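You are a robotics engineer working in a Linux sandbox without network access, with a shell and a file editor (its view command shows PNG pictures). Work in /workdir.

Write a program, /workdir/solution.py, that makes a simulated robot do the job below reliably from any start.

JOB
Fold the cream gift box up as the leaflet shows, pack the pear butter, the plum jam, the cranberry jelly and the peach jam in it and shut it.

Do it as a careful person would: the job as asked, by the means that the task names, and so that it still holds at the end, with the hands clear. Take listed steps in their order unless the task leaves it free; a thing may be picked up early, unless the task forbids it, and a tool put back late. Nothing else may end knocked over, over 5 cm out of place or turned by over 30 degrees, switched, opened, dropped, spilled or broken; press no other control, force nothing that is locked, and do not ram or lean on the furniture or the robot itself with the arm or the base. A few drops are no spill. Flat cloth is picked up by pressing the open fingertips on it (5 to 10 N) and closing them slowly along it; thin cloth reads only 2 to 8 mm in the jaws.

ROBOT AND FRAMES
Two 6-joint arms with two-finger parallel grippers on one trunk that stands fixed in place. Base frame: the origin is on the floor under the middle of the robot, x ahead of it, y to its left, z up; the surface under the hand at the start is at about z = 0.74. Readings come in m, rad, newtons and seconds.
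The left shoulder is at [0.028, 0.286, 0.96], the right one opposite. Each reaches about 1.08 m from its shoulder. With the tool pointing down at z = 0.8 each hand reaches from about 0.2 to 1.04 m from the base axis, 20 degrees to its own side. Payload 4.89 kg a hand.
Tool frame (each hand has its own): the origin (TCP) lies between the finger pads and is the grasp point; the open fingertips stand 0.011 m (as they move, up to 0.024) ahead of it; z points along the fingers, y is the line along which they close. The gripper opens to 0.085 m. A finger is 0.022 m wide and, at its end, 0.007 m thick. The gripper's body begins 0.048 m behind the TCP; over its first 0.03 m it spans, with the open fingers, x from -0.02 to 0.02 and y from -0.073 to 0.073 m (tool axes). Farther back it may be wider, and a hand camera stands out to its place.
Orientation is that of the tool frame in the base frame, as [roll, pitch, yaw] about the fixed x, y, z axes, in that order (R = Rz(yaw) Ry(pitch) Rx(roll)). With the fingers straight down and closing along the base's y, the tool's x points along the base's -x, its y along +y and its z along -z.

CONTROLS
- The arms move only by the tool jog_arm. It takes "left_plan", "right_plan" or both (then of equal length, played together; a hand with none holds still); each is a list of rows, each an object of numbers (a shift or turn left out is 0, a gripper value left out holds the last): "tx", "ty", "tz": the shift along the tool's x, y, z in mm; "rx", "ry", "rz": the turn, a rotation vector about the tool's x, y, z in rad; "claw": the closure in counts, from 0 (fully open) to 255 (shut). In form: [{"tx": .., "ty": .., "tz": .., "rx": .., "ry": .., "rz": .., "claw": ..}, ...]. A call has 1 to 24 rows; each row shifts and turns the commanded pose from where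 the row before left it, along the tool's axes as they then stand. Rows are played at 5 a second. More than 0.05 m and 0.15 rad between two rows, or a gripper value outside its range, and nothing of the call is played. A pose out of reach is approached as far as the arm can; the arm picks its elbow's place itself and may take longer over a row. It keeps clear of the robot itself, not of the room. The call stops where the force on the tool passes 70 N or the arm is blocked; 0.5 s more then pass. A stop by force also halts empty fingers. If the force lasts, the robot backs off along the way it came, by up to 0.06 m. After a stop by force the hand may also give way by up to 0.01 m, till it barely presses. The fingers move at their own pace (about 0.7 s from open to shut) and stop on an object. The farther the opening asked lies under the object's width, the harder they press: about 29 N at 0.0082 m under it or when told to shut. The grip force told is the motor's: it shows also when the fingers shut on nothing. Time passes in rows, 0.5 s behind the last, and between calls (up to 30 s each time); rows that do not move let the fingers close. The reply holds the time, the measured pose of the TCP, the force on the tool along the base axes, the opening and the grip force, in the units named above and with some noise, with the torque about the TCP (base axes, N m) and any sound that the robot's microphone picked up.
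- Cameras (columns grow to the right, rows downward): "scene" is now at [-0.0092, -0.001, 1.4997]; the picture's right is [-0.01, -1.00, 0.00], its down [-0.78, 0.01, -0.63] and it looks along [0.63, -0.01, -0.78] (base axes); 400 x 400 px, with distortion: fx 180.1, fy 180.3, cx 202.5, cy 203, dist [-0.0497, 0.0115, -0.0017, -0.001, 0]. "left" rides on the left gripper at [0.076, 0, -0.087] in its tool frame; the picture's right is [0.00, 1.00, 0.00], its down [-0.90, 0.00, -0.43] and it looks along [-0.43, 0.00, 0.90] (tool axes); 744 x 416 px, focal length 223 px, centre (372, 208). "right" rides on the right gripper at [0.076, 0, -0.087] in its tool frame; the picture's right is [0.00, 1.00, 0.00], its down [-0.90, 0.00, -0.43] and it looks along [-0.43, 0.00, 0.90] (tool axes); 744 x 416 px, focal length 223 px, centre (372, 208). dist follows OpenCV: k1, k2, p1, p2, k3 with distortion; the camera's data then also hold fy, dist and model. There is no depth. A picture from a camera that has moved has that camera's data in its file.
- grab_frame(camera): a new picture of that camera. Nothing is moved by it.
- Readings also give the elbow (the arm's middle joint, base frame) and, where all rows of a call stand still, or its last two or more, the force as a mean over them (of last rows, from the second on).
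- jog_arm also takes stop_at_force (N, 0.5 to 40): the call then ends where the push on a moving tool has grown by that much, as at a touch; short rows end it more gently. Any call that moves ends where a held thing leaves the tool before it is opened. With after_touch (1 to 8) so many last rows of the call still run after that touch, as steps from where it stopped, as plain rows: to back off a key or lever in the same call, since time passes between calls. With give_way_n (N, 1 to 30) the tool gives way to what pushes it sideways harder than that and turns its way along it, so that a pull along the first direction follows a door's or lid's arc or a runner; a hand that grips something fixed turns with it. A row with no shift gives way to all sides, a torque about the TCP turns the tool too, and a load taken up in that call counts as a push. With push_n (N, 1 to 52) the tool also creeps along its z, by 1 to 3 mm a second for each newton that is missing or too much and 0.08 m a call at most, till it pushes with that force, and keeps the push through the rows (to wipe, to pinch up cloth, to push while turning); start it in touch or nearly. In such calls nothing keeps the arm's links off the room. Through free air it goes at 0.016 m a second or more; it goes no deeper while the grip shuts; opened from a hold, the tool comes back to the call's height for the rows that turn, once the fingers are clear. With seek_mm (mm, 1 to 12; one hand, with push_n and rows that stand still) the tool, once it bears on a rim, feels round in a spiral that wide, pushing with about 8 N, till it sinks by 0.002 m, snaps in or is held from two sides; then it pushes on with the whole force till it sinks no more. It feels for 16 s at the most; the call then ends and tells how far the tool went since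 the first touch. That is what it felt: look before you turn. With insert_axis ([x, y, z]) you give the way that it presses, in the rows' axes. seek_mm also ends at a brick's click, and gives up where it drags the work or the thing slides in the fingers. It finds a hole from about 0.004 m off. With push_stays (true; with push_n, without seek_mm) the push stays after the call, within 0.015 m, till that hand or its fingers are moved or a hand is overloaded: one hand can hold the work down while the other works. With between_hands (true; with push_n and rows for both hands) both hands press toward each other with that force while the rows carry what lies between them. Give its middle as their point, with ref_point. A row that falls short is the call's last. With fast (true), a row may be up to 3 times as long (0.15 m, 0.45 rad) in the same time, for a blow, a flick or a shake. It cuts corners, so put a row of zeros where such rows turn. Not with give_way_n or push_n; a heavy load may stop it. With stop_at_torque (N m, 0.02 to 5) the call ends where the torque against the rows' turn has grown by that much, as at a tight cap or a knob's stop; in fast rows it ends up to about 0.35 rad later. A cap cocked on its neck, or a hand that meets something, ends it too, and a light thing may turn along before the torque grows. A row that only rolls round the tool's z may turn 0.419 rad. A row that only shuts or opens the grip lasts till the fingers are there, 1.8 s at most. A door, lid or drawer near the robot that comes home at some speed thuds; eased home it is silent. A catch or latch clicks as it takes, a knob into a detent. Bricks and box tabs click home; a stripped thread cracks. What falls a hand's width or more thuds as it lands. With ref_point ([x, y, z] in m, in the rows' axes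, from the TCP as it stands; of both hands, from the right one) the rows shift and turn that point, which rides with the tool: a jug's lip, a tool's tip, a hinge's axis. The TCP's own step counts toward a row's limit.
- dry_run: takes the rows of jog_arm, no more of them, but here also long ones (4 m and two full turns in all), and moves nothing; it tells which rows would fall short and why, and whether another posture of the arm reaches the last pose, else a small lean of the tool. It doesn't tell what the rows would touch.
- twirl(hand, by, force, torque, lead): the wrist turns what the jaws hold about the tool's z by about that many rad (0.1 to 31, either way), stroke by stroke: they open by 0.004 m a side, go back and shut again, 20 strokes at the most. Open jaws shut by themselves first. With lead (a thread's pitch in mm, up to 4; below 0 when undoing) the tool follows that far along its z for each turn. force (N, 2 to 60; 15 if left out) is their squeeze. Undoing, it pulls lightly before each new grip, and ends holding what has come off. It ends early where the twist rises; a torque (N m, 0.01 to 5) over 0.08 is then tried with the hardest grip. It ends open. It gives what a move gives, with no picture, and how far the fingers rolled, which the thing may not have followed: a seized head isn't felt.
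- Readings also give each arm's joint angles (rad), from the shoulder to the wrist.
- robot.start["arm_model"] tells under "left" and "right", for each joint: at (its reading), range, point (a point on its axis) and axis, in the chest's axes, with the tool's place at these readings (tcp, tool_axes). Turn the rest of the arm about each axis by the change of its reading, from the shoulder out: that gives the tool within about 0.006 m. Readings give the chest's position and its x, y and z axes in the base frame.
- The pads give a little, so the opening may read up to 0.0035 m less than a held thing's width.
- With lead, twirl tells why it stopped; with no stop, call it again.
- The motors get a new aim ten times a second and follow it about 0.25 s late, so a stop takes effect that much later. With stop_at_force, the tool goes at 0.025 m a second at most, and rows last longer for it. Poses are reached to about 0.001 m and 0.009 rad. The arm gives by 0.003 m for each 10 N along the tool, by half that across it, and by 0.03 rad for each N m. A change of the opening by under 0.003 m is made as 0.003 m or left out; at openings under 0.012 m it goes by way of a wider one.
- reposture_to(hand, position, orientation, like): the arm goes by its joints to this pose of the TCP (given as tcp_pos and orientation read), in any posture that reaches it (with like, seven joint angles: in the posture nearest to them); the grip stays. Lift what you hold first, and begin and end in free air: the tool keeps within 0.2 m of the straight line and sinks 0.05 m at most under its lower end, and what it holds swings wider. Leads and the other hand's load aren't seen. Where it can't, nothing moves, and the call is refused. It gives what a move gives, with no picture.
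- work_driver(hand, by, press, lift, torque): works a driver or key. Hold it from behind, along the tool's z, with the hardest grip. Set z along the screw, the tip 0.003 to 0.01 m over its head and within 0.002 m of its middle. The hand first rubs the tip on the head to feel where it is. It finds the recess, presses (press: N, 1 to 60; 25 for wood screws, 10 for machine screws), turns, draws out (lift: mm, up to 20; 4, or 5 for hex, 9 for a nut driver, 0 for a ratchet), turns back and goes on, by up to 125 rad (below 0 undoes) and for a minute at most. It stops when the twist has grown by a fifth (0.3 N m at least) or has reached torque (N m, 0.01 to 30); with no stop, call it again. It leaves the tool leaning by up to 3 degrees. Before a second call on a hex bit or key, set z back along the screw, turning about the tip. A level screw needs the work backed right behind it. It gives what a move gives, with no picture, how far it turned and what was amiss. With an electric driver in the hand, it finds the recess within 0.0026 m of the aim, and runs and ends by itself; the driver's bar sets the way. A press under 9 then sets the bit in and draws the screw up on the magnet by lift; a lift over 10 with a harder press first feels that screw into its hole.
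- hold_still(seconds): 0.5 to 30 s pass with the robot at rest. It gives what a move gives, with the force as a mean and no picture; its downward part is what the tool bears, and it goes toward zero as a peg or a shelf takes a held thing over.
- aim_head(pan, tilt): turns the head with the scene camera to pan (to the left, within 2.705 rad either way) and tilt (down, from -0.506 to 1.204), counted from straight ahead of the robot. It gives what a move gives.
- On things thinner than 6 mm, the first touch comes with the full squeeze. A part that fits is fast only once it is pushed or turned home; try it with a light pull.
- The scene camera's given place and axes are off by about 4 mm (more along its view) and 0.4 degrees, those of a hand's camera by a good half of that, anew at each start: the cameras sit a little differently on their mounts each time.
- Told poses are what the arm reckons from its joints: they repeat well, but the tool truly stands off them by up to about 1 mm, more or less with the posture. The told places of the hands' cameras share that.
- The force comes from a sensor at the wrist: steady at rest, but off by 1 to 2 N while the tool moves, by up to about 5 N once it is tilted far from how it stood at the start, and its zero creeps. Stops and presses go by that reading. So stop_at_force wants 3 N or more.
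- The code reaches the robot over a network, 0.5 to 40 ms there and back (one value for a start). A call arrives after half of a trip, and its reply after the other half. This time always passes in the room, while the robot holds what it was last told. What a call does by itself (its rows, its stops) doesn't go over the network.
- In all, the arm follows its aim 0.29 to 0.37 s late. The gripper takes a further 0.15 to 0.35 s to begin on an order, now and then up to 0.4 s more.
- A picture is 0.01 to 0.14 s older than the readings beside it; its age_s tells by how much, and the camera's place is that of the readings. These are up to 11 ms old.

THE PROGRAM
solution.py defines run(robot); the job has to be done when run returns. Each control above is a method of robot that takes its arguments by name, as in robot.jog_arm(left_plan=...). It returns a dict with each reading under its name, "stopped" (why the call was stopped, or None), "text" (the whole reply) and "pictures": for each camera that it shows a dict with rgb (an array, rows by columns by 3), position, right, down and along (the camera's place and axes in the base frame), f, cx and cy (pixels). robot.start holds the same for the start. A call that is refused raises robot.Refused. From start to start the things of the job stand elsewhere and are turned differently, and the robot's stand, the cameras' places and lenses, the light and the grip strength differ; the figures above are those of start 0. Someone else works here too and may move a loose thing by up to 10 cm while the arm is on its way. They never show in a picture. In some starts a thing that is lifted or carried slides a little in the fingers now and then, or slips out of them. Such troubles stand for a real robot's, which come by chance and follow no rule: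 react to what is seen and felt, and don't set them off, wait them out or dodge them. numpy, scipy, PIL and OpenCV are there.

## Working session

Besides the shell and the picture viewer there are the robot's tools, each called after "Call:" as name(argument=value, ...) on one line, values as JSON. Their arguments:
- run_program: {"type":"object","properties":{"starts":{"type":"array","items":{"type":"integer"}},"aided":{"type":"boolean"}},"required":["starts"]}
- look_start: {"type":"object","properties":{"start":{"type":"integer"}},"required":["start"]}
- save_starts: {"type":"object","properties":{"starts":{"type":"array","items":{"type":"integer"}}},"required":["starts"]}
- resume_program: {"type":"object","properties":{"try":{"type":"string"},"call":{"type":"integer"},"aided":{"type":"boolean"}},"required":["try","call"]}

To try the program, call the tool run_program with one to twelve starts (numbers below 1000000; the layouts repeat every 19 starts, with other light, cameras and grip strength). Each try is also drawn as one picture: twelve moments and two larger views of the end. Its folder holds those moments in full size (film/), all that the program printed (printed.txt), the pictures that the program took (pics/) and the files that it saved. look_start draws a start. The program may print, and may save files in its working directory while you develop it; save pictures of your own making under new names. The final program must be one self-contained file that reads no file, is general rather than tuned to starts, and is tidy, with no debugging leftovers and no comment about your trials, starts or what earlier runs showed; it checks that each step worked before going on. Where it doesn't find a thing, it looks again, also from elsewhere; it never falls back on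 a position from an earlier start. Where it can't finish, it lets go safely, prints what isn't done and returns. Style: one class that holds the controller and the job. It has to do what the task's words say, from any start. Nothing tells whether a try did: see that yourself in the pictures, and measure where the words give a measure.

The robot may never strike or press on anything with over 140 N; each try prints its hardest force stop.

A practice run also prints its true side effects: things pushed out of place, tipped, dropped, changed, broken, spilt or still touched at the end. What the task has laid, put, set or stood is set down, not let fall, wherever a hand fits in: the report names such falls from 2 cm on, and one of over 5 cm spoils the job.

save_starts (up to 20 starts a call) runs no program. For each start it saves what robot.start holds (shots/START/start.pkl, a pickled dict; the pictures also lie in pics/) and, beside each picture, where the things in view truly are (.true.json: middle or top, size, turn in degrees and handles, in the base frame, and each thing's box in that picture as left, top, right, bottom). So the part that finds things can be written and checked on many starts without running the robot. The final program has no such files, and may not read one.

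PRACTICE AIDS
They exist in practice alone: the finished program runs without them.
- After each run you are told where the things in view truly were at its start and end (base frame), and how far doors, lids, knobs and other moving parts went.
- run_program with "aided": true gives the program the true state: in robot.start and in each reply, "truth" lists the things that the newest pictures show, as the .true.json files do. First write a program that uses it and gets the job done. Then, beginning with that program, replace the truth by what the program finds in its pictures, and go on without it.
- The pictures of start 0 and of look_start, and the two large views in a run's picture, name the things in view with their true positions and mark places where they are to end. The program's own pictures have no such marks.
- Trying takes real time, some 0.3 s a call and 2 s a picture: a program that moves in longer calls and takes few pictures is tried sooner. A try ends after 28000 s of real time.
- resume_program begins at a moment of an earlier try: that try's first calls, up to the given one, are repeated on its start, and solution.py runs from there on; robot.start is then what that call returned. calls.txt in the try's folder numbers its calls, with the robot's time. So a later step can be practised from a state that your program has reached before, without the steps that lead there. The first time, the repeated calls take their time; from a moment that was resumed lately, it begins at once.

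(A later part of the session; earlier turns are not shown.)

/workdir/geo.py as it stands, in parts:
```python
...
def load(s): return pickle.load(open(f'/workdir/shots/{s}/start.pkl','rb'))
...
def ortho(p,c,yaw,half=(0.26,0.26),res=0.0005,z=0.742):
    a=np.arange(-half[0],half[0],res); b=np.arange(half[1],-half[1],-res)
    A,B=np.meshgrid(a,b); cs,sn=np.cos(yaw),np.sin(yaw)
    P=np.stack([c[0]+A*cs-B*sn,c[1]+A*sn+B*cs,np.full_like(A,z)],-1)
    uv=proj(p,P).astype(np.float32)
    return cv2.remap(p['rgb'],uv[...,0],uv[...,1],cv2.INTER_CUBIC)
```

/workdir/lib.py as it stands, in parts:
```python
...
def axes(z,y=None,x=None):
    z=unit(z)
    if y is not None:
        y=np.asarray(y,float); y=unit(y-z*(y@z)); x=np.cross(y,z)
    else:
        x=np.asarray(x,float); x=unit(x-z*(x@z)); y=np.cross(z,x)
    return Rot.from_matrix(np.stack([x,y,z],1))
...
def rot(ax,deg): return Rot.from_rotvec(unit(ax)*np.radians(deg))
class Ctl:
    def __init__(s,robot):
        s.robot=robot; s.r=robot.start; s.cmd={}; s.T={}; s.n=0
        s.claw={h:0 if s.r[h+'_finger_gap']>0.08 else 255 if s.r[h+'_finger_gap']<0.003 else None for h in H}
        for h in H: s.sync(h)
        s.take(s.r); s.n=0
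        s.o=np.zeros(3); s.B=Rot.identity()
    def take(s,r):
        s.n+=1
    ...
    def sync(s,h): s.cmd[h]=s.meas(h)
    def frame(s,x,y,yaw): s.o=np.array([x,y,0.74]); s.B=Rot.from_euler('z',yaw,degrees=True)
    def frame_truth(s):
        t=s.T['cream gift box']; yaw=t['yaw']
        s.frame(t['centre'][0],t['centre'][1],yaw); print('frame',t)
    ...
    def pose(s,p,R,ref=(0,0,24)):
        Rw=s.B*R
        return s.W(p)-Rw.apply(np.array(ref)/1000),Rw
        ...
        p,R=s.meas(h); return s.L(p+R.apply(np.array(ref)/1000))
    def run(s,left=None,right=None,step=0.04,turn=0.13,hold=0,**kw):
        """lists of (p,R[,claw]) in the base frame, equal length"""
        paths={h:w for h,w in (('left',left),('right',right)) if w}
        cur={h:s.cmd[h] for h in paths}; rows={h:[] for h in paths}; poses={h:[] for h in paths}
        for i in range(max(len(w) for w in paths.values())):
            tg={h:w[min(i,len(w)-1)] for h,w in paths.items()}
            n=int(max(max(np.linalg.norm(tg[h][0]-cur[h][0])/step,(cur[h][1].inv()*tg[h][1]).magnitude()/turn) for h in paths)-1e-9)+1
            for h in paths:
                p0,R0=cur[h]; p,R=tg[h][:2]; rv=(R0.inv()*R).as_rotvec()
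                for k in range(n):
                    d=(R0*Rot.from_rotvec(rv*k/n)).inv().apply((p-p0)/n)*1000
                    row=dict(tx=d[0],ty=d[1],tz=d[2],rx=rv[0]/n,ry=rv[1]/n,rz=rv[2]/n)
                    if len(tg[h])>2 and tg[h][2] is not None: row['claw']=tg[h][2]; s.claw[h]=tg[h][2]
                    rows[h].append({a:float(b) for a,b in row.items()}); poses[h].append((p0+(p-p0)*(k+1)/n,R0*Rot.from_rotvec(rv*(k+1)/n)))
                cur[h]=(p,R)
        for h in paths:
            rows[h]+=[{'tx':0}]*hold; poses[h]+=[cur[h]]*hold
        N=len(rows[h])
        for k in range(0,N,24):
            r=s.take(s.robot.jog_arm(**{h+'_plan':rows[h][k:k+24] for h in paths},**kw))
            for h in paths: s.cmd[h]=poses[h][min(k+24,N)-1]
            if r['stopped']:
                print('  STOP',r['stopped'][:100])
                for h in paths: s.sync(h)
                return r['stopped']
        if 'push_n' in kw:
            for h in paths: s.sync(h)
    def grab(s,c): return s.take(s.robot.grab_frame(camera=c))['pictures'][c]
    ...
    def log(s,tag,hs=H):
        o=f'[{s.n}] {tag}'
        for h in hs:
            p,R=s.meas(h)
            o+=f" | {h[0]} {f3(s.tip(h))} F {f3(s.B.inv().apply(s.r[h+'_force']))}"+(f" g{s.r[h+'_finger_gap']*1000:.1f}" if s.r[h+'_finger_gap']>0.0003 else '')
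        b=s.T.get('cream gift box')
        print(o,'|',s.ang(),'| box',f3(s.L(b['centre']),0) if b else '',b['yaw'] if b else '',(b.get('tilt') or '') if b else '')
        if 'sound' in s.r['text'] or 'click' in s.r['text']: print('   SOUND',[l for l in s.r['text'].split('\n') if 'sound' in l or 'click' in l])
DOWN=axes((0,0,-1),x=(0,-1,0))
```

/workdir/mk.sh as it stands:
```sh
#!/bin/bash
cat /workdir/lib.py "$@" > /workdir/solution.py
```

Call:
run_program(starts=[9], aided=true)

```text
start 9: the program ran to its end; ended at 31 s after 26 calls; force stops 0; side effects: gift mailer is still touched; picture: runs/005_start9/film.png
truly, at the start (base frame, m): cream gift box middle [0.714, -0.012, 0.741], turned -94.0 degrees; pear butter middle [0.808, 0.287, 0.758], turned -96.0 degrees; cream gift box inside top [0.718, -0.013, 0.742], turned -94.0 degrees; plum jam middle [0.698, 0.325, 0.758], turned 41.0 degrees; cranberry jelly middle [0.938, -0.223, 0.758], turned 78.0 degrees; peach jam middle [0.758, -0.276, 0.758], turned 95.0 degrees; cream gift box left front ear middle [0.636, 0.111, 0.741], turned to -0.0 degrees (shut 90.0, open 0.0); cream gift box left inner wall middle [0.726, 0.18, 0.741], turned to 0.0 degrees (shut 90.0, open 0.0); cream gift box right inner wall middle [0.702, -0.205, 0.741], turned to 0.0 degrees (shut 90.0, open 0.0); cream gift box left wall top middle [0.724, 0.148, 0.741], turned to 0.0 degrees (shut 90.0, open 0.0); cream gift box right wall top middle [0.704, -0.172, 0.741], turned to 0.0 degrees (shut 90.0, open 0.0); cream gift box left outer wall middle [0.722, 0.114, 0.741], turned to -0.0 degrees (shut 90.0, open 0.0); cream gift box right front ear middle [0.621, -0.125, 0.741], turned to -0.0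 degrees (shut 90.0, open 0.0); cream gift box right outer wall middle [0.706, -0.139, 0.741], turned to -0.0 degrees (shut 90.0, open 0.0); cream gift box front wall middle [0.627, -0.007, 0.741], turned to 0.0 degrees (shut 90.0, open 0.0); cream gift box right back ear middle [0.792, -0.136, 0.741], turned to 0.0 degrees (shut 90.0, open 0.0)
truly, at the end (base frame, m): cream gift box middle [0.716, -0.012, 0.741], turned -93.0 degrees; pear butter middle [0.808, 0.287, 0.758], turned -96.0 degrees; cream gift box inside top [0.72, -0.013, 0.742], turned -93.0 degrees; plum jam middle [0.698, 0.325, 0.758], turned 41.0 degrees; cranberry jelly middle [0.938, -0.223, 0.758], turned 78.0 degrees; peach jam middle [0.758, -0.276, 0.758], turned 95.0 degrees; cream gift box left outer wall middle [0.722, 0.115, 0.741], turned to 0.0 degrees (shut 90.0, open 0.0); cream gift box front wall middle [0.629, -0.008, 0.741], turned to 0.6 degrees (shut 90.0, open 0.0); cream gift box right front ear middle [0.624, -0.126, 0.741], turned to 0.0 degrees (shut 90.0, open 0.0); cream gift box back wall middle [0.803, -0.017, 0.741], turned to 0.0 degrees (shut 90.0, open 0.0); cream gift box left wall top middle [0.724, 0.148, 0.741], turned to -0.0 degrees (shut 90.0, open 0.0); cream gift box left back ear middle [0.807, 0.101, 0.741], turned to 0.0 degrees (shut 90.0, open 0.0); cream gift box left front ear middle [0.636, 0.11, 0.741], turned to 0.0 degrees (shut 90.0, open 0.0); cream gift box left inner wall middle [0.726, 0.181, 0.741], turned to -0.0 degrees (shut 90.0, open 0.0); cream gift box right outer wall middle [0.709, -0.139, 0.741], turned to 0.2 degrees (shut 90.0, open 0.0); cream gift box right wall top middle [0.707, -0.172, 0.741], turned to -0.0 degrees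 (shut 90.0, open 0.0)
truly, parts that move: cream gift box left front ear turns from 90 (shut) to 0 (open) degrees: -0 at the start, -0 to -0 on the way, 0 at the end; cream gift box left inner wall turns from 90 (shut) to 0 (open) degrees: 0 at the start, 0 to 0 on the way, -0 at the end; cream gift box right inner wall turns from 90 (shut) to 0 (open) degrees: 0 at the start, 0 to 0 on the way, 0 at the end; cream gift box left wall top turns from 90 (shut) to 0 (open) degrees: 0 at the start, 0 to 0 on the way, -0 at the end; cream gift box right wall top turns from 90 (shut) to 0 (open) degrees: 0 at the start, 0 to 0 on the way, -0 at the end; cream gift box left outer wall turns from 90 (shut) to 0 (open) degrees: -0 at the start, -0 to -0 on the way, 0 at the end; cream gift box right front ear turns from 90 (shut) to 0 (open) degrees: -0 at the start, -0 to -0 on the way, 0 at the end; cream gift box right outer wall turns from 90 (shut) to 0 (open) degrees: -0 at the start, -0 to 0.2 on the way, 0.2 at the end
g85.1 | r 40.1,-136.7,7.8 F -0.1,-0.0,0.0 |  | box 0,0,1 -94.0 
[4] touch | l -42.6,-0.2,1.6 F -0.9,-0.7,-0.3 g85.1 | r 40.1,-137.1,0.1 F -0.2,-0.0,-0.1 |  | box 0,0,1 -94.0 
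[5] press | l -42.5,-0.2,-2.7 F -0.7,-0.3,-0.1 g85.1 | r 40.1,-137.0,0.2 F -0.1,-0.0,-0.1 |  | box 0,0,1 -94.0 
[6] press | l -42.7,-0.2,-3.2 F -0.4,-1.1,2.4 g85.1 | r 40.1,-137.1,0.2 F 0.1,0.1,0.0 |  | box 0,0,1 -94.0 
[7] press | l -42.7,-0.2,-3.3 F -0.3,-2.1,6.3 g85.1 | r 40.1,-137.2,0.3 F 0.0,0.0,0.0 |  | box 0,0,1 -94.0 
[8] press | l -42.7,-0.1,-3.5 F -0.5,-3.1,10.8 g85.6 | r 40.1,-137.3,0.4 F 0.0,-0.2,0.2 |  | box 0,0,1 -94.0 
[9] press | l -42.7,-0.1,-3.5 F -0.5,-3.8,13.3 g85.6 | r 40.1,-137.3,0.4 F -0.0,0.1,0.0 |  | box 0,0,1 -94.0 
[10] press | l -42.6,-0.1,-3.5 F -0.4,-4.6,15.5 g85.6 | r 40.1,-137.4,0.4 F -0.1,-0.0,-0.2 |  | box 0,0,1 -94.0 
[11] press | l -42.6,0.0,-3.5 F -0.4,-5.2,17.9 g85.6 | r 40.2,-137.4,0.5 F -0.0,0.1,-0.1 |  | box 0,0,1 -94.0 
[12] v-130 | l -42.6,0.0,-3.5 F -0.7,-5.0,18.1 g85.6 | r 39.9,-130.4,0.9 F 0.4,-0.4,0.0 |  | box 0,0,1 -94.0 
[13] v-129 | l -42.6,0.0,-3.5 F -0.7,-5.0,17.8 g85.6 | r 39.7,-129.4,0.5 F 0.4,-0.4,0.1 |  | box 0,0,1 -94.0 
[14] v-128 | l -42.6,0.1,-3.5 F -0.2,-4.6,17.5 g85.6 | r 40.5,-128.3,0.1 F 0.1,-0.7,0.0 |  | box 0,0,1 -94.0 
[15] v-127 | l -42.6,0.1,-3.5 F -0.6,-4.2,17.5 g85.6 | r 40.5,-128.2,0.3 F 0.2,-2.6,0.0 |  | box 0,0,1 -94.0 
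[16] v-126 | l -42.6,0.6,-3.3 F 0.0,-1.9,17.1 g85.6 | r 40.5,-127.5,0.6 F 0.3,-3.5,-0.3 |  | box -0,1,1 -93.0 
[17] v-125 | l -42.6,0.9,-3.3 F -0.3,-1.1,16.8 g85.6 | r 40.3,-127.0,0.1 F 0.8,-4.7,0.0 |  | box -0,1,1 -93.0 
[18] a3 | l -42.7,1.0,-3.3 F -0.2,-1.0,16.7 g85.6 | r 40.5,-126.7,2.8 F 0.7,-5.1,-0.7 | fw=2 | box -0,1,1 -93.0 
[19] a6 | l -42.7,1.0,-3.3 F -0.1,-0.8,16.9 g85.6 | r 40.8,-126.4,5.2 F 0.7,-4.8,-1.0 | fw=5 | box -0,2,1 -93.0 
[20] a10 | l -42.7,1.1,-3.3 F -0.5,-0.8,16.8 g85.6 | r 40.1,-124.6,10.3 F 0.7,-0.1,-0.5 |  | box -0,2,1 -93.0 
[21] a15 | l -42.7,1.1,-3.3 F -0.0,-1.2,17.0 g85.6 | r 39.8,-123.1,15.4 F 0.2,-0.4,-0.4 |  | box -0,2,1 -93.0 
[22] a20 | l -42.7,1.0,-3.3 F -0.0,-0.8,17.0 g85.6 | r 39.7,-121.9,20.1 F 0.3,0.0,-0.2 |  | box -0,2,1 -93.0 
[23] a25 | l -42.7,1.0,-3.3 F -0.2,-1.1,16.8 g85.6 | r 39.6,-120.1,24.3 F 0.2,-0.1,-0.8 |  | box -0,2,1 -93.0 
[24] a30 | l -42.7,1.0,-3.3 F -0.5,-0.8,16.7 g85.6 | r 40.5,-117.3,29.6 F 0.1,-0.5,-0.9 |  | box -0,2,1 -93.0 
[26] pic | l -42.7,1.0,-3.3 F -0.5,-0.8,16.7 g85.6 | r 40.5,-117.3,29.6 F 0.1,-0.5,-0.9 |  | box -0,2,1 -93.0
```

```bash
cd /workdir; cat > exp/e2.py <<'EOF'
def run(robot):
    c=Ctl(robot); c.frame(0.714,-0.012,-94)
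    c.run(left=[(c.cmd['left'][0]-[0,0,0.004],c.cmd['left'][1])],hold=2); c.log('press')
    F=lambda: c.B.inv().apply(c.r['right_force'])
    for trial,(phi,push,rate) in enumerate([(0,4,3),(0,7,3),(-10,6,3),(5,6,3),(0,6,8)]):
        R=rot((1,0,0),phi)*DOWN
        ref=(-11,0,24)
        c.run(right=[c.pose((30,-130,30),R,ref),c.pose((30,-125,5),R,ref)])
        z=0.5+max(0,22*np.sin(np.radians(phi)))
        while True:
            c.run(right=[c.pose((30,-121,z),R,ref)],hold=2)
            if F()[2]>1.5: break
            z-=0.5
        c.log(f'down {z}',['right'])
        v=-118
        while True:
            c.run(right=[c.pose((30,v,z),R,ref)],hold=2)
            if F()[1]<-push or v>-108: break
            v+=0.7
        c.log(f'v {v}',['right'])
        v0=c.L(c.T['cream gift box']['centre'])[1]-56
        L=v0-v; z0=z
        for a0 in (0,9,18,27) if rate==3 else (0,):
            ts=np.radians(a0+rate*np.arange(1,4))
            c.run(right=[c.pose((30,v0-L*np.cos(t),z0+L*np.sin(t)),R,ref) for t in ts]); c.log(f'phi{phi} a{np.degrees(ts[-1]):.0f}',['right'])
            if c.T['front wall']['now']<2: break
        c.run(right=[c.pose((30,-130,35),R,ref)],hold=2); c.log('off',['right'])
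        if c.T['front wall']['now']>4: break
EOF
./mk.sh exp/e2.py
```

```text
(no output)
```

Call:
resume_program(try="runs/005_start9", call=11, aided=true)

```text
start 9: the program ran to its end; ended at 96 s after 64 calls; force stops 0; side effects: gift mailer is still touched; picture: runs/006_start9/film.png
truly, at the start (base frame, m): cream gift box middle [0.714, -0.012, 0.741], turned -94.0 degrees; pear butter middle [0.808, 0.287, 0.758], turned -96.0 degrees; cream gift box inside top [0.718, -0.013, 0.742], turned -94.0 degrees; plum jam middle [0.698, 0.325, 0.758], turned 41.0 degrees; cranberry jelly middle [0.938, -0.223, 0.758], turned 78.0 degrees; peach jam middle [0.758, -0.276, 0.758], turned 95.0 degrees; cream gift box left front ear middle [0.636, 0.111, 0.741], turned to -0.0 degrees (shut 90.0, open 0.0); cream gift box left inner wall middle [0.726, 0.18, 0.741], turned to 0.0 degrees (shut 90.0, open 0.0); cream gift box right inner wall middle [0.702, -0.205, 0.741], turned to 0.0 degrees (shut 90.0, open 0.0); cream gift box left wall top middle [0.724, 0.148, 0.741], turned to 0.0 degrees (shut 90.0, open 0.0); cream gift box right wall top middle [0.704, -0.172, 0.741], turned to 0.0 degrees (shut 90.0, open 0.0); cream gift box left outer wall middle [0.722, 0.114, 0.741], turned to -0.0 degrees (shut 90.0, open 0.0); cream gift box right front ear middle [0.621, -0.125, 0.741], turned to -0.0 degrees (shut 90.0, open 0.0); cream gift box right outer wall middle [0.706, -0.139, 0.741], turned to -0.0 degrees (shut 90.0, open 0.0); cream gift box front wall middle [0.627, -0.007, 0.741], turned to 0.0 degrees (shut 90.0, open 0.0); cream gift box right back ear middle [0.792, -0.136, 0.741], turned to 0.0 degrees (shut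 90.0, open 0.0)
truly, at the end (base frame, m): cream gift box middle [0.717, -0.012, 0.741], turned -93.0 degrees; pear butter middle [0.808, 0.287, 0.758], turned -96.0 degrees; cream gift box inside top [0.721, -0.012, 0.742], turned -93.0 degrees; plum jam middle [0.698, 0.325, 0.758], turned 41.0 degrees; cranberry jelly middle [0.938, -0.223, 0.758], turned 78.0 degrees; peach jam middle [0.758, -0.276, 0.758], turned 95.0 degrees; cream gift box left outer wall middle [0.723, 0.115, 0.741], turned to 0.0 degrees (shut 90.0, open 0.0); cream gift box front wall middle [0.631, -0.008, 0.741], turned to 0.1 degrees (shut 90.0, open 0.0); cream gift box back wall middle [0.804, -0.016, 0.741], turned to 0.0 degrees (shut 90.0, open 0.0); cream gift box left wall top middle [0.725, 0.148, 0.741], turned to -0.0 degrees (shut 90.0, open 0.0); cream gift box left back ear middle [0.808, 0.102, 0.741], turned to 0.0 degrees (shut 90.0, open 0.0); cream gift box left front ear middle [0.638, 0.11, 0.741], turned to 0.0 degrees (shut 90.0, open 0.0); cream gift box right front ear middle [0.626, -0.126, 0.741], turned to 0.1 degrees (shut 90.0, open 0.0); cream gift box left inner wall middle [0.726, 0.181, 0.741], turned to -0.0 degrees (shut 90.0, open 0.0); cream gift box lid middle [0.89, -0.02, 0.741], turned to -0.0 degrees (shut 90.0, open 0.0); cream gift box left lid wing middle [0.896, 0.09, 0.741], turned to 0.0 degrees (shut 90.0, open 0.0)
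truly, parts that move: cream gift box left front ear turns from 90 (shut) to 0 (open) degrees: -0 at the start, -0 to -0 on the way, 0 at the end; cream gift box left inner wall turns from 90 (shut) to 0 (open) degrees: 0 at the start, 0 to 0 on the way, -0 at the end; cream gift box right inner wall turns from 90 (shut) to 0 (open) degrees: 0 at the start, 0 to 0 on the way, 0 at the end; cream gift box left wall top turns from 90 (shut) to 0 (open) degrees: 0 at the start, 0 to 0 on the way, -0 at the end; cream gift box right wall top turns from 90 (shut) to 0 (open) degrees: 0 at the start, 0 to 0 on the way, 0 at the end; cream gift box left outer wall turns from 90 (shut) to 0 (open) degrees: -0 at the start, -0 to -0 on the way, 0 at the end; cream gift box right front ear turns from 90 (shut) to 0 (open) degrees: -0 at the start, -0 to 0.1 on the way, 0.1 at the end; cream gift box right outer wall turns from 90 (shut) to 0 (open) degrees: -0 at the start, -0 to 0.3 on the way, 0.3 at the end
[1] press | l -42.6,-0.0,-3.9 F -0.4,-6.7,24.7 g85.6 | r 40.3,-137.8,0.6 F -0.1,-0.0,0.1 |  | box 0,0,1 -94.0 
[6] down -1.0 | r 29.3,-131.4,-0.3 F -0.0,-0.9,2.1 |  | box 0,0,1 -94.0 
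[10] v -115.89999999999999 | r 30.0,-128.0,-0.4 F 1.0,-5.1,2.9 |  | box 0,0,1 -94.0 
[11] phi0 a9 | r 29.7,-125.3,7.7 F 0.3,-0.2,-0.3 | fw=1 | box -0,1,1 -93.0 
[12] off | r 29.8,-140.6,34.3 F -0.1,0.2,-0.5 | fw=1 | box -0,1,1 -93.0 
[17] down -1.0 | r 29.4,-131.2,-0.4 F 0.8,-2.8,4.4 | fw=1 | box -0,1,1 -93.0 
[22] v -115.19999999999999 | r 29.2,-127.5,-0.1 F 1.7,-8.8,6.6 |  | box -0,1,1 -93.0 
[23] phi0 a9 | r 29.5,-126.6,5.9 F 0.3,-4.9,-1.3 | fw=6 | box -0,1,1 -93.0 
[24] phi0 a18 | r 29.5,-122.3,16.2 F 0.2,-0.2,-0.8 |  | box -0,2,1 -93.0 
[25] off | r 29.8,-140.2,34.1 F -0.1,-0.1,-0.4 |  | box -0,2,1 -93.0 
[29] down -0.5 | r 29.5,-130.9,1.7 F 0.0,1.1,1.6 |  | box -0,2,1 -93.0 
[35] v -114.49999999999999 | r 29.6,-126.3,1.8 F 1.4,-7.7,5.9 |  | box -0,2,1 -93.0 
[36] phi-10 a9 | r 29.4,-125.8,8.9 F 0.5,-4.2,-1.4 | fw=7 | box -0,2,1 -93.0 
[37] phi-10 a18 | r 29.2,-121.0,19.2 F 0.4,-0.3,-0.7 |  | box -0,2,1 -93.0 
[38] off | r 30.1,-139.5,36.0 F 0.4,0.4,-0.5 |  | box -0,2,1 -93.0 
[42] down 1.41742634044848 | r 29.9,-130.6,0.8 F 0.2,-1.5,2.2 |  | box -0,2,1 -93.0 
[49] v -113.79999999999998 | r 29.3,-125.7,0.6 F 1.1,-7.4,5.4 |  | box -0,2,1 -93.0 
[50] phi5 a9 | r 29.4,-125.1,7.0 F 0.4,-5.5,-0.5 | fw=6 | box -0,3,1 -93.0 
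[51] phi5 a18 | r 29.2,-120.2,17.8 F 0.1,-0.5,-0.6 |  | box -0,3,1 -93.0 
[52] off | r 29.8,-139.2,33.0 F 0.1,-0.2,-0.2 |  | box -0,3,1 -93.0 
[54] down 0.5 | r 29.5,-130.6,-0.3 F 0.4,-0.4,2.1 |  | box -0,3,1 -93.0 
[62] v -113.09999999999998 | r 29.3,-125.5,-0.1 F 1.4,-7.5,4.0 |  | box -0,3,1 -93.0 
[63] phi0 a24 | r 29.4,-117.5,23.9 F 0.0,-0.3,-0.4 |  | box -0,3,1 -93.0 
[64] off | r 29.2,-139.5,33.8 F 0.3,0.6,-0.5 |  | box -0,3,1 -93.0
```

```bash
cd /workdir; python3 -c "
from PIL import Image
from geo import *
W=Image.new('RGB',(1600,1250))
for i in range(19):
    s=load(i); o=ortho(s['pictures']['scene'],(0.85,0),np.radians(-90),half=(0.8,0.5),res=0.004,z=0.74)
    o=np.ascontiguousarray(o)
    for x in (0.5,0.6): cv2.line(o,(0,int((1.35-x)/0.004)),(400,int((1.35-x)/0.004)),(0,255,255),1)
    cv2.putText(o,str(i),(5,20),0,0.6,(255,255,0),2)
    W.paste(Image.fromarray(o),(i%4*400,i//4*250))
W.save('view/a.png')
"
```

```text
(no output)
```

View /workdir/view/a.png

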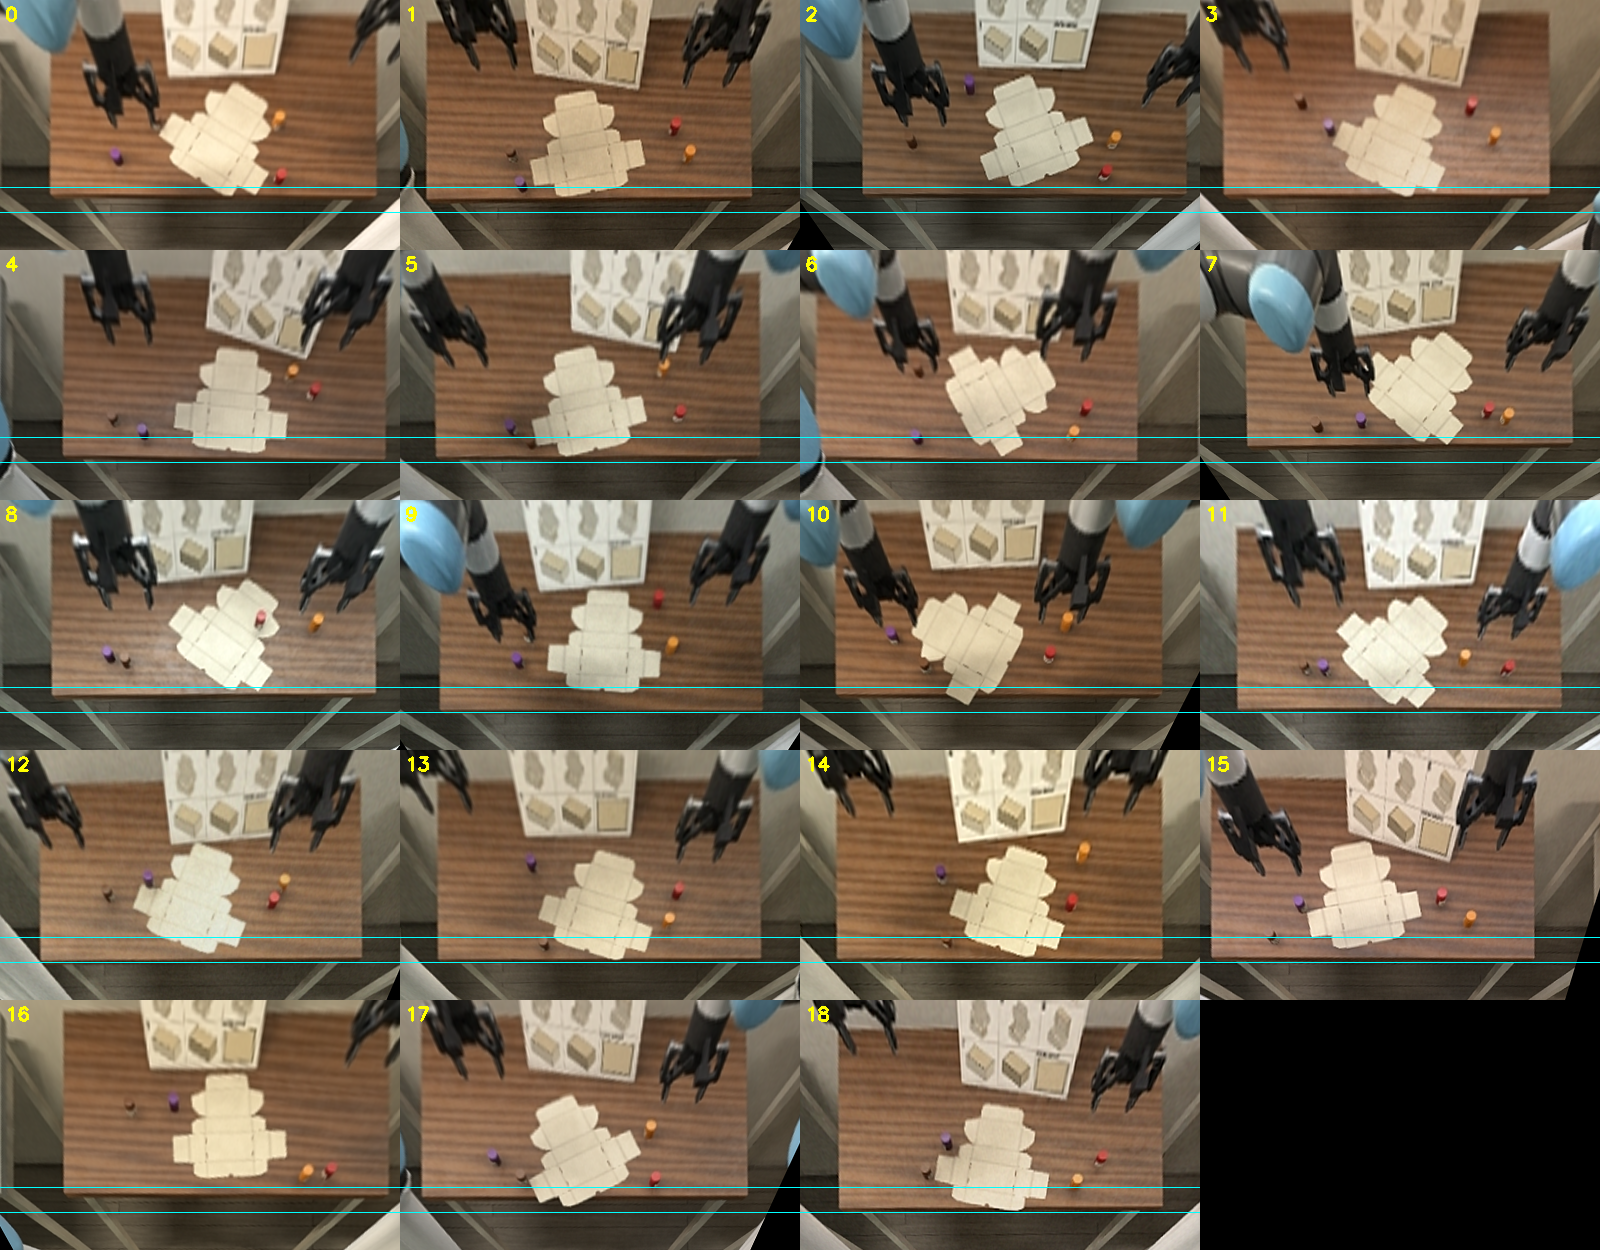

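```bash
cd /workdir; cat > exp/e3.py <<'EOF'
def run(robot):
    c=Ctl(robot); c.frame_truth()
    O=(0,0,11)
    RD=axes((0,0,-1),x=(0,-1,0))
    c.run(left=[c.pose((0,20,60),RD,O)+(0,)],right=[(np.array([0.45,-0.35,0.95]),c.cmd['right'][1],255)])
    c.grab('left')
    c.run(left=[c.pose((0,20,8),RD,O)])
    for w in (2,0,-1):
        c.run(left=[c.pose((0,20,w),RD,O)],hold=2); c.log('press',['left'])
    c.frame(0.59,0,-90)
    c.run(left=[c.pose((0,20,-1),RD,O)],step=0.01,turn=0.04,hold=2); c.log('dragged',['left'])
    c.run(left=[c.pose((0,20,40),RD,O)]); c.log('up',['left'])
    c.frame_truth()
    RL=rot((0,1,0),-40)*rot((1,0,0),-0)*axes((0,0,-1),x=(0,-1,0))
    RR=rot((1,0,0),45)*axes((0,0,-1),x=(1,0,0))
    c.run(left=[c.pose((-60,20,40),RL)+(255,)],right=[c.pose((40,-170,60),RR)])
    c.run(left=[c.pose((-60,20,10),RL),c.pose((-60,20,-2),RL)],right=[c.pose((40,-150,-25),RR)],hold=2); c.log('ready')
    c.run(right=[c.pose((40,-100,-25),RR)]); c.log('under')
    c.grab('left')
    ref=(0,0,24)
    def P(a,r=45,off=8):
        t=np.radians(a); return (40,-56-r*np.cos(t)-off*np.sin(t),1+r*np.sin(t)-off*np.cos(t))
    last=-20
    for top in (15,30,45,60,75,90,105,120):
        for a in np.arange(last,top+1,15)[1:-1]: c.run(right=[c.pose(P(a),RR)])
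        c.run(right=[c.pose(P(top),RR)],hold=3); c.log(f'at {top}',['right'])
        last=top-50
        c.run(right=[c.pose(P(a),RR) for a in np.linspace(top,max(last,-20),5)],hold=3); c.log(f'back',['right'])
        last=max(last,-20)
    robot.hold_still(seconds=10); c.run(right=[c.cmd['right']]); c.log('later',['right'])
    c.grab('left'); c.grab('right')
EOF
./mk.sh exp/e3.py
```

```text
(no output)
```

Call:
run_program(starts=[9], aided=true)

```text
start 9: the program ran to its end; ended at 80 s after 53 calls; force stops 4, the hardest at 70 N; side effects: gift mailer is still touched; picture: runs/007_start9/film.png
truly, at the start (base frame, m): cream gift box middle [0.714, -0.012, 0.741], turned -94.0 degrees; pear butter middle [0.808, 0.287, 0.758], turned -96.0 degrees; cream gift box inside top [0.718, -0.013, 0.742], turned -94.0 degrees; plum jam middle [0.698, 0.325, 0.758], turned 41.0 degrees; cranberry jelly middle [0.938, -0.223, 0.758], turned 78.0 degrees; peach jam middle [0.758, -0.276, 0.758], turned 95.0 degrees; cream gift box left front ear middle [0.636, 0.111, 0.741], turned to -0.0 degrees (shut 90.0, open 0.0); cream gift box left inner wall middle [0.726, 0.18, 0.741], turned to 0.0 degrees (shut 90.0, open 0.0); cream gift box right inner wall middle [0.702, -0.205, 0.741], turned to 0.0 degrees (shut 90.0, open 0.0); cream gift box left wall top middle [0.724, 0.148, 0.741], turned to 0.0 degrees (shut 90.0, open 0.0); cream gift box right wall top middle [0.704, -0.172, 0.741], turned to 0.0 degrees (shut 90.0, open 0.0); cream gift box left outer wall middle [0.722, 0.114, 0.741], turned to -0.0 degrees (shut 90.0, open 0.0); cream gift box right front ear middle [0.621, -0.125, 0.741], turned to -0.0 degrees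 (shut 90.0, open 0.0); cream gift box right outer wall middle [0.706, -0.139, 0.741], turned to -0.0 degrees (shut 90.0, open 0.0); cream gift box front wall middle [0.627, -0.007, 0.741], turned to 0.0 degrees (shut 90.0, open 0.0); cream gift box right back ear middle [0.792, -0.136, 0.741], turned to 0.0 degrees (shut 90.0, open 0.0)
truly, at the end (base frame, m): cream gift box middle [0.647, -0.007, 0.741], turned -91.0 degrees; cream gift box inside top [0.651, -0.007, 0.742], turned -91.0 degrees; cranberry jelly middle [0.938, -0.223, 0.758], turned 78.0 degrees; peach jam middle [0.758, -0.276, 0.758], turned 95.0 degrees; cream gift box left outer wall middle [0.649, 0.12, 0.741], turned to -0.0 degrees (shut 90.0, open 0.0); cream gift box front wall middle [0.561, -0.005, 0.741], turned to 0.0 degrees (shut 90.0, open 0.0); cream gift box left back ear middle [0.734, 0.11, 0.741], turned to 0.1 degrees (shut 90.0, open 0.0); cream gift box left wall top middle [0.649, 0.154, 0.741], turned to 0.0 degrees (shut 90.0, open 0.0); cream gift box right front ear middle [0.56, -0.124, 0.741], turned to 0.4 degrees (shut 90.0, open 0.0); cream gift box left front ear middle [0.563, 0.113, 0.741], turned to 0.0 degrees (shut 90.0, open 0.0); cream gift box back wall middle [0.734, -0.008, 0.741], turned to 0.0 degrees (shut 90.0, open 0.0); cream gift box left inner wall middle [0.65, 0.186, 0.741], turned to 0.0 degrees (shut 90.0, open 0.0); cream gift box right outer wall middle [0.646, -0.134, 0.741], turned to -0.0 degrees (shut 90.0, open 0.0); cream gift box left lid wing middle [0.823, 0.102, 0.741], turned to 0.2 degrees (shut 90.0, open 0.0); cream gift box right wall top middle [0.645, -0.167, 0.741], turned to 0.0 degrees (shut 90.0, open 0.0); cream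 gift box lid middle [0.82, -0.009, 0.741], turned to -0.0 degrees (shut 90.0, open 0.0)
truly, parts that move: cream gift box left front ear turns from 90 (shut) to 0 (open) degrees: -0 at the start, -0 to -0 on the way, 0 at the end; cream gift box left inner wall turns from 90 (shut) to 0 (open) degrees: 0 at the start, 0 to 0.1 on the way, 0 at the end; cream gift box right inner wall turns from 90 (shut) to 0 (open) degrees: 0 at the start, 0 to 0 on the way, 0 at the end; cream gift box left wall top turns from 90 (shut) to 0 (open) degrees: 0 at the start, 0 to 0 on the way, 0 at the end; cream gift box right wall top turns from 90 (shut) to 0 (open) degrees: 0 at the start, 0 to 0 on the way, 0 at the end; cream gift box left outer wall turns from 90 (shut) to 0 (open) degrees: -0 at the start, -0 to -0 on the way, -0 at the end; cream gift box right front ear turns from 90 (shut) to 0 (open) degrees: -0 at the start, -0 to 0.4 on the way, 0.4 at the end; cream gift box right outer wall turns from 90 (shut) to 0 (open) degrees: -0 at the start, -0 to 0.1 on the way, -0 at the end
1 -94.0 
[5] press | l 0.5,20.0,-11.7 F 0.0,-0.5,3.3 g85.1 |  | box 0,0,1 -94.0 
[6] press | l 0.5,20.0,-11.7 F -0.4,-1.1,5.0 g85.1 |  | box 0,0,1 -94.0 
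[7] dragged | l 0.3,19.8,-11.8 F -0.5,2.7,5.9 g85.1 |  | box 7,49,1 -91.0 
[8] up | l -0.3,19.9,26.8 F -0.2,-0.3,-0.4 g85.1 |  | box 7,48,1 -91.0 
frame {'name': 'cream gift box', 'centre': [0.638, -0.007, 0.741], 'size': [0.191, 0.112, 0.002], 'yaw': -91.0, 'tilt': 0, 'foot_top_z': [0.74, 0.742]}
[10] ready | l -59.8,20.4,3.8 F -0.0,-3.4,13.3 | r 40.9,-150.8,-24.9 F 0.4,-2.5,0.0 |  | box 0,0,1 -91.0 
  STOP stopped in row 2 (right hand): the force on the tool passed its limit at 70 N (the readings are from
[11] under | l -59.9,20.4,4.2 F 0.0,-1.4,1.9 | r 40.4,-122.2,-25.9 F 0.4,-7.2,0.3 g9.9 |  | box -0,1,1 -91.0 
  STOP stopped in row 3 (right hand): the force on the tool passed its limit at 70 N (the readings are from
[14] at 15 | r 40.8,-119.7,-14.6 F 1.7,-5.1,1.5 g16.7 |  | box -0,1,1 -91.0 
  STOP stopped in row 7 (right hand): the force on the tool passed its limit at 70 N (the readings are from
[15] back | r 41.4,-117.8,-15.6 F 0.3,-8.6,-4.5 g24.4 |  | box -0,2,1 -91.0 
  STOP stopped in row 3 (right hand): the held thing left the tool; the commanded pose is now the measured 
[18] at 30 | r 40.9,-110.9,4.3 F 0.2,-9.6,-0.6 g14.3 |  | box -0,3,1 -91.0 
  STOP stopped in row 7 (right hand): the force on the tool passed its limit at 70 N (the readings are from
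[19] back | r 41.1,-114.9,-3.5 F 0.8,-8.7,6.2 g16.1 |  | box -0,1,1 -91.0 
[23] at 45 | r 40.2,-92.8,25.9 F 0.0,-2.8,-0.4 g14.1 |  | box -0,4,1 -91.0 
[24] back | r 39.7,-102.5,-3.2 F 0.9,-11.6,21.9 g19.1 |  | box -0,6,1 -91.0 
[28] at 60 | r 40.4,-84.6,34.8 F 0.3,-3.0,-0.7 g13.2 |  | box -0,7,1 -91.0 
[29] back | r 40.5,-102.6,1.7 F 0.3,-5.6,4.8 g14.3 |  | box -0,9,1 -91.0 
[33] at 75 | r 40.0,-75.6,41.3 F 0.1,-2.8,-0.3 g13.2 |  | box -0,9,1 -91.0 
[34] back | r 40.5,-99.7,11.5 F 0.4,-2.5,-0.1 g13.2 |  | box -0,9,1 -91.0 
[38] at 90 | r 40.7,-64.1,44.9 F 0.3,-2.7,-0.2 g13.2 |  | box -0,9,1 -91.0 
[39] back | r 40.4,-95.6,22.9 F 0.2,-2.4,-0.2 g13.2 |  | box -0,9,1 -91.0 
[43] at 105 | r 40.4,-52.1,45.2 F 0.4,-3.2,-0.3 g13.2 |  | box -0,9,1 -91.0 
[44] back | r 40.4,-88.3,32.5 F 0.3,-2.5,-0.2 g13.2 |  | box -0,9,1 -91.0 
[48] at 120 | r 40.1,-40.7,43.0 F 0.3,-3.2,-0.5 g13.2 |  | box -0,9,1 -91.0 
[49] back | r 40.6,-79.0,39.6 F -0.2,-2.3,0.0 g13.2 |  | box -0,9,1 -91.0 
[50] later | r 40.6,-79.0,39.6 F -0.2,-2.4,-0.3 g13.2 |  | box -0,9,1 -91.0
```

```bash
cd /workdir; python3 - <<'EOF'
s=open('lib.py').read()
s=s.replace("""                for h in paths: s.sync(h)
                return r['stopped']""","""                for h in paths: s.sync(h)
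                if not ok and 'as was asked' not in r['stopped']:
                    s.log('STOPPED'); raise Halt(r['stopped'])
                return r['stopped']""")
s=s.replace("hold=0,**kw","hold=0,ok=False,**kw")
s=s.replace("class Ctl:","""class Halt(Exception): pass
def run(robot):
    c=Ctl(robot)
    try: main(c)
    except Halt as e: print('HALT',e)
class Ctl:""")
open('lib.py','w').write(s)
s=open('exp/e3.py').read()
s=s.replace("def run(robot):\n    c=Ctl(robot); c.frame_truth()","def main(c):\n    robot=c.robot; c.frame_truth()")
s=s.replace("""    for w in (2,0,-1):
        c.run(left=[c.pose((0,20,w),RD,O)],hold=2); c.log('press',['left'])
    c.frame(0.59,0,-90)
    c.run(left=[c.pose((0,20,-1),RD,O)],step=0.01,turn=0.04,hold=2); c.log('dragged',['left'])
""","""    c.run(left=[c.pose((0,20,-4),RD,O)],hold=2); c.log('press',['left'])
    c.frame(0.65,0,-90)
    c.run(left=[c.pose((0,20,-4),RD,O)],step=0.01,turn=0.04,hold=2); c.log('dragged',['left'])
    c.frame(0.59,0,-90)
    c.run(left=[c.pose((0,20,-4),RD,O)],step=0.005,turn=0.04,hold=2); c.log('dragged',['left'])
    if np.linalg.norm(c.L(c.T['cream gift box']['centre']))>10: return
""")
open('exp/e3.py','w').write(s)
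EOF
./mk.sh exp/e3.py
```

```text
(no output)
```

Call:
run_program(starts=[9], aided=true)

```text
start 9: the program ran to its end; ended at 11 s after 6 calls; force stops 0; side effects: gift mailer is still touched; picture: runs/008_start9/film.png
truly, at the start (base frame, m): cream gift box middle [0.714, -0.012, 0.741], turned -94.0 degrees; pear butter middle [0.808, 0.287, 0.758], turned -96.0 degrees; cream gift box inside top [0.718, -0.013, 0.742], turned -94.0 degrees; plum jam middle [0.698, 0.325, 0.758], turned 41.0 degrees; cranberry jelly middle [0.938, -0.223, 0.758], turned 78.0 degrees; peach jam middle [0.758, -0.276, 0.758], turned 95.0 degrees; cream gift box left front ear middle [0.636, 0.111, 0.741], turned to -0.0 degrees (shut 90.0, open 0.0); cream gift box left inner wall middle [0.726, 0.18, 0.741], turned to 0.0 degrees (shut 90.0, open 0.0); cream gift box right inner wall middle [0.702, -0.205, 0.741], turned to 0.0 degrees (shut 90.0, open 0.0); cream gift box left wall top middle [0.724, 0.148, 0.741], turned to 0.0 degrees (shut 90.0, open 0.0); cream gift box right wall top middle [0.704, -0.172, 0.741], turned to 0.0 degrees (shut 90.0, open 0.0); cream gift box left outer wall middle [0.722, 0.114, 0.741], turned to -0.0 degrees (shut 90.0, open 0.0); cream gift box right front ear middle [0.621, -0.125, 0.741], turned to -0.0 degrees (shut 90.0, open 0.0); cream gift box right outer wall middle [0.706, -0.139, 0.741], turned to -0.0 degrees (shut 90.0, open 0.0); cream gift box front wall middle [0.627, -0.007, 0.741], turned to 0.0 degrees (shut 90.0, open 0.0); cream gift box right back ear middle [0.792, -0.136, 0.741], turned to 0.0 degrees (shut 90.0, open 0.0)
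truly, at the end (base frame, m): cream gift box middle [0.613, -0.006, 0.741], turned -92.0 degrees; pear butter middle [0.808, 0.287, 0.758], turned -96.0 degrees; cream gift box inside top [0.617, -0.006, 0.742], turned -92.0 degrees; plum jam middle [0.698, 0.325, 0.758], turned 41.0 degrees; cranberry jelly middle [0.938, -0.223, 0.758], turned 78.0 degrees; peach jam middle [0.758, -0.276, 0.758], turned 95.0 degrees; cream gift box front wall middle [0.526, -0.003, 0.741], turned to 0.3 degrees (shut 90.0, open 0.0); cream gift box back wall middle [0.7, -0.008, 0.741], turned to 0.0 degrees (shut 90.0, open 0.0); cream gift box left outer wall middle [0.617, 0.121, 0.741], turned to 0.1 degrees (shut 90.0, open 0.0); cream gift box right outer wall middle [0.609, -0.133, 0.741], turned to 0.0 degrees (shut 90.0, open 0.0); cream gift box left front ear middle [0.531, 0.115, 0.741], turned to 0.2 degrees (shut 90.0, open 0.0); cream gift box left back ear middle [0.702, 0.11, 0.741], turned to 0.0 degrees (shut 90.0, open 0.0); cream gift box right front ear middle [0.524, -0.121, 0.741], turned to 0.4 degrees (shut 90.0, open 0.0); cream gift box right back ear middle [0.695, -0.127, 0.741], turned to 0.4 degrees (shut 90.0, open 0.0); cream gift box left wall top middle [0.618, 0.154, 0.741], turned to 0.0 degrees (shut 90.0, open 0.0); cream gift box right wall top middle [0.608, -0.166, 0.741], turned to 0.0 degrees (shut 90.0, open 0.0)
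truly, parts that move: cream gift box left front ear turns from 90 (shut) to 0 (open) degrees: -0 at the start, -0 to 0.2 on the way, 0.2 at the end; cream gift box left inner wall turns from 90 (shut) to 0 (open) degrees: 0 at the start, 0 to 0 on the way, 0 at the end; cream gift box right inner wall turns from 90 (shut) to 0 (open) degrees: 0 at the start, 0 to 0 on the way, 0 at the end; cream gift box left wall top turns from 90 (shut) to 0 (open) degrees: 0 at the start, 0 to 0 on the way, 0 at the end; cream gift box right wall top turns from 90 (shut) to 0 (open) degrees: 0 at the start, 0 to 0 on the way, 0 at the end; cream gift box left outer wall turns from 90 (shut) to 0 (open) degrees: -0 at the start, -0 to 0.1 on the way, 0.1 at the end; cream gift box right front ear turns from 90 (shut) to 0 (open) degrees: -0 at the start, -0 to 0.4 on the way, 0.4 at the end; cream gift box right outer wall turns from 90 (shut) to 0 (open) degrees: -0 at the start, -0 to 0.1 on the way, 0 at the end
frame {'name': 'cream gift box', 'centre': [0.714, -0.012, 0.741], 'size': [0.191, 0.112, 0.002], 'yaw': -94.0, 'tilt': 0, 'foot_top_z': [0.74, 0.742]}
[4] press | l 0.7,20.0,-12.1 F -1.3,-2.9,9.9 g85.6 |  | box 0,0,1 -94.0 
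[5] dragged | l 1.2,21.9,-12.8 F 1.2,2.4,7.5 g86.5 |  | box 6,15,1 -92.0 
[6] dragged | l 0.5,22.0,-12.6 F -0.4,3.0,7.1 g86.9 |  | box 6,23,1 -92.0
```

```bash
cd /workdir; python3 - <<'EOF'
s=open('exp/e3.py').read()
a=s.index("    c.run(left=[c.pose((0,20,60)"); b=s.index("    c.run(left=[c.pose((0,20,40)")
s=s[:a]+"""    p,R=c.cmd['left']
    c.run(left=[(p+[0,0,-0.003],R)]); c.log('press',['left'])
    c.run(left=[(p+[-0.03,0,-0.003],R)],step=0.003,hold=2); c.log('drag',['left'])
    c.frame_truth()
"""+s[b:]
open('exp/e3.py','w').write(s)
EOF
./mk.sh exp/e3.py
```

```text
(no output)
```

Call:
resume_program(try="runs/008_start9", call=6, aided=true)

```text
start 9: the program ran to its end; ended at 16 s after 3 calls; force stops 0; side effects: none; picture: runs/009_start9/film.png
truly, at the start (base frame, m): cream gift box middle [0.714, -0.012, 0.741], turned -94.0 degrees; pear butter middle [0.808, 0.287, 0.758], turned -96.0 degrees; cream gift box inside top [0.718, -0.013, 0.742], turned -94.0 degrees; plum jam middle [0.698, 0.325, 0.758], turned 41.0 degrees; cranberry jelly middle [0.938, -0.223, 0.758], turned 78.0 degrees; peach jam middle [0.758, -0.276, 0.758], turned 95.0 degrees; cream gift box left front ear middle [0.636, 0.111, 0.741], turned to -0.0 degrees (shut 90.0, open 0.0); cream gift box left inner wall middle [0.726, 0.18, 0.741], turned to 0.0 degrees (shut 90.0, open 0.0); cream gift box right inner wall middle [0.702, -0.205, 0.741], turned to 0.0 degrees (shut 90.0, open 0.0); cream gift box left wall top middle [0.724, 0.148, 0.741], turned to 0.0 degrees (shut 90.0, open 0.0); cream gift box right wall top middle [0.704, -0.172, 0.741], turned to 0.0 degrees (shut 90.0, open 0.0); cream gift box left outer wall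 middle [0.722, 0.114, 0.741], turned to -0.0 degrees (shut 90.0, open 0.0); cream gift box right front ear middle [0.621, -0.125, 0.741], turned to -0.0 degrees (shut 90.0, open 0.0); cream gift box right outer wall middle [0.706, -0.139, 0.741], turned to -0.0 degrees (shut 90.0, open 0.0); cream gift box front wall middle [0.627, -0.007, 0.741], turned to 0.0 degrees (shut 90.0, open 0.0); cream gift box right back ear middle [0.792, -0.136, 0.741], turned to 0.0 degrees (shut 90.0, open 0.0)
truly, at the end (base frame, m): cream gift box middle [0.584, -0.006, 0.741], turned -91.0 degrees; pear butter middle [0.808, 0.287, 0.758], turned -96.0 degrees; cream gift box inside top [0.588, -0.006, 0.742], turned -91.0 degrees; plum jam middle [0.698, 0.325, 0.758], turned 41.0 degrees; cranberry jelly middle [0.938, -0.223, 0.758], turned 78.0 degrees; peach jam middle [0.758, -0.276, 0.758], turned 95.0 degrees; cream gift box back wall middle [0.671, -0.008, 0.741], turned to 0.0 degrees (shut 90.0, open 0.0); cream gift box front wall middle [0.498, -0.004, 0.741], turned to 0.6 degrees (shut 90.0, open 0.0); cream gift box left outer wall middle [0.587, 0.121, 0.741], turned to 0.2 degrees (shut 90.0, open 0.0); cream gift box right outer wall middle [0.581, -0.133, 0.741], turned to 0.0 degrees (shut 90.0, open 0.0); cream gift box left back ear middle [0.673, 0.11, 0.741], turned to 0.0 degrees (shut 90.0, open 0.0); cream gift box right back ear middle [0.667, -0.126, 0.741], turned to 0.4 degrees (shut 90.0, open 0.0); cream gift box lid middle [0.757, -0.01, 0.741], turned to -0.1 degrees (shut 90.0, open 0.0); cream gift box left front ear middle [0.502, 0.114, 0.741], turned to 0.3 degrees (shut 90.0, open 0.0); cream gift box right front ear middle [0.496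, -0.122, 0.741], turned to 0.4 degrees (shut 90.0, open 0.0); cream gift box left wall top middle [0.588, 0.154, 0.741], turned to 0.0 degrees (shut 90.0, open 0.0)
truly, parts that move: cream gift box left front ear turns from 90 (shut) to 0 (open) degrees: -0 at the start, -0 to 0.3 on the way, 0.3 at the end; cream gift box left inner wall turns from 90 (shut) to 0 (open) degrees: 0 at the start, 0 to 0 on the way, 0 at the end; cream gift box right inner wall turns from 90 (shut) to 0 (open) degrees: 0 at the start, 0 to 0 on the way, 0 at the end; cream gift box left wall top turns from 90 (shut) to 0 (open) degrees: 0 at the start, 0 to 0 on the way, 0 at the end; cream gift box right wall top turns from 90 (shut) to 0 (open) degrees: 0 at the start, 0 to 0 on the way, 0 at the end; cream gift box left outer wall turns from 90 (shut) to 0 (open) degrees: -0 at the start, -0 to 0.2 on the way, 0.2 at the end; cream gift box right front ear turns from 90 (shut) to 0 (open) degrees: -0 at the start, -0 to 0.4 on the way, 0.4 at the end; cream gift box right outer wall turns from 90 (shut) to 0 (open) degrees: -0 at the start, -0 to 0.1 on the way, 0 at the end
frame {'name': 'cream gift box', 'centre': [0.613, -0.006, 0.741], 'size': [0.191, 0.112, 0.002], 'yaw': -92.0, 'tilt': 0, 'foot_top_z': [0.74, 0.742]}
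[1] press | l -5.2,-1.2,-13.2 F -1.6,1.1,13.5 g86.9 |  | box 0,0,1 -92.0 
[2] drag | l -4.2,-30.8,-14.6 F -1.8,3.8,9.0 g88.0 |  | box 1,-29,1 -91.0 
frame {'name': 'cream gift box', 'centre': [0.584, -0.006, 0.741], 'size': [0.191, 0.112, 0.002], 'yaw': -91.0, 'tilt': 0, 'foot_top_z': [0.74, 0.742]}
  STOP stopped in row 2 (left hand): the held thing left the tool; the commanded pose is now the measured o
[3] STOPPED | l -0.3,17.7,23.2 F 0.3,-0.3,-0.1 g85.1 | r 346.3,-128.5,186.4 F -0.2,0.2,0.0 |  | box 0,0,1 -91.0 
HALT stopped in row 2 (left hand): the held thing left the tool; the commanded pose is now the measured one
```

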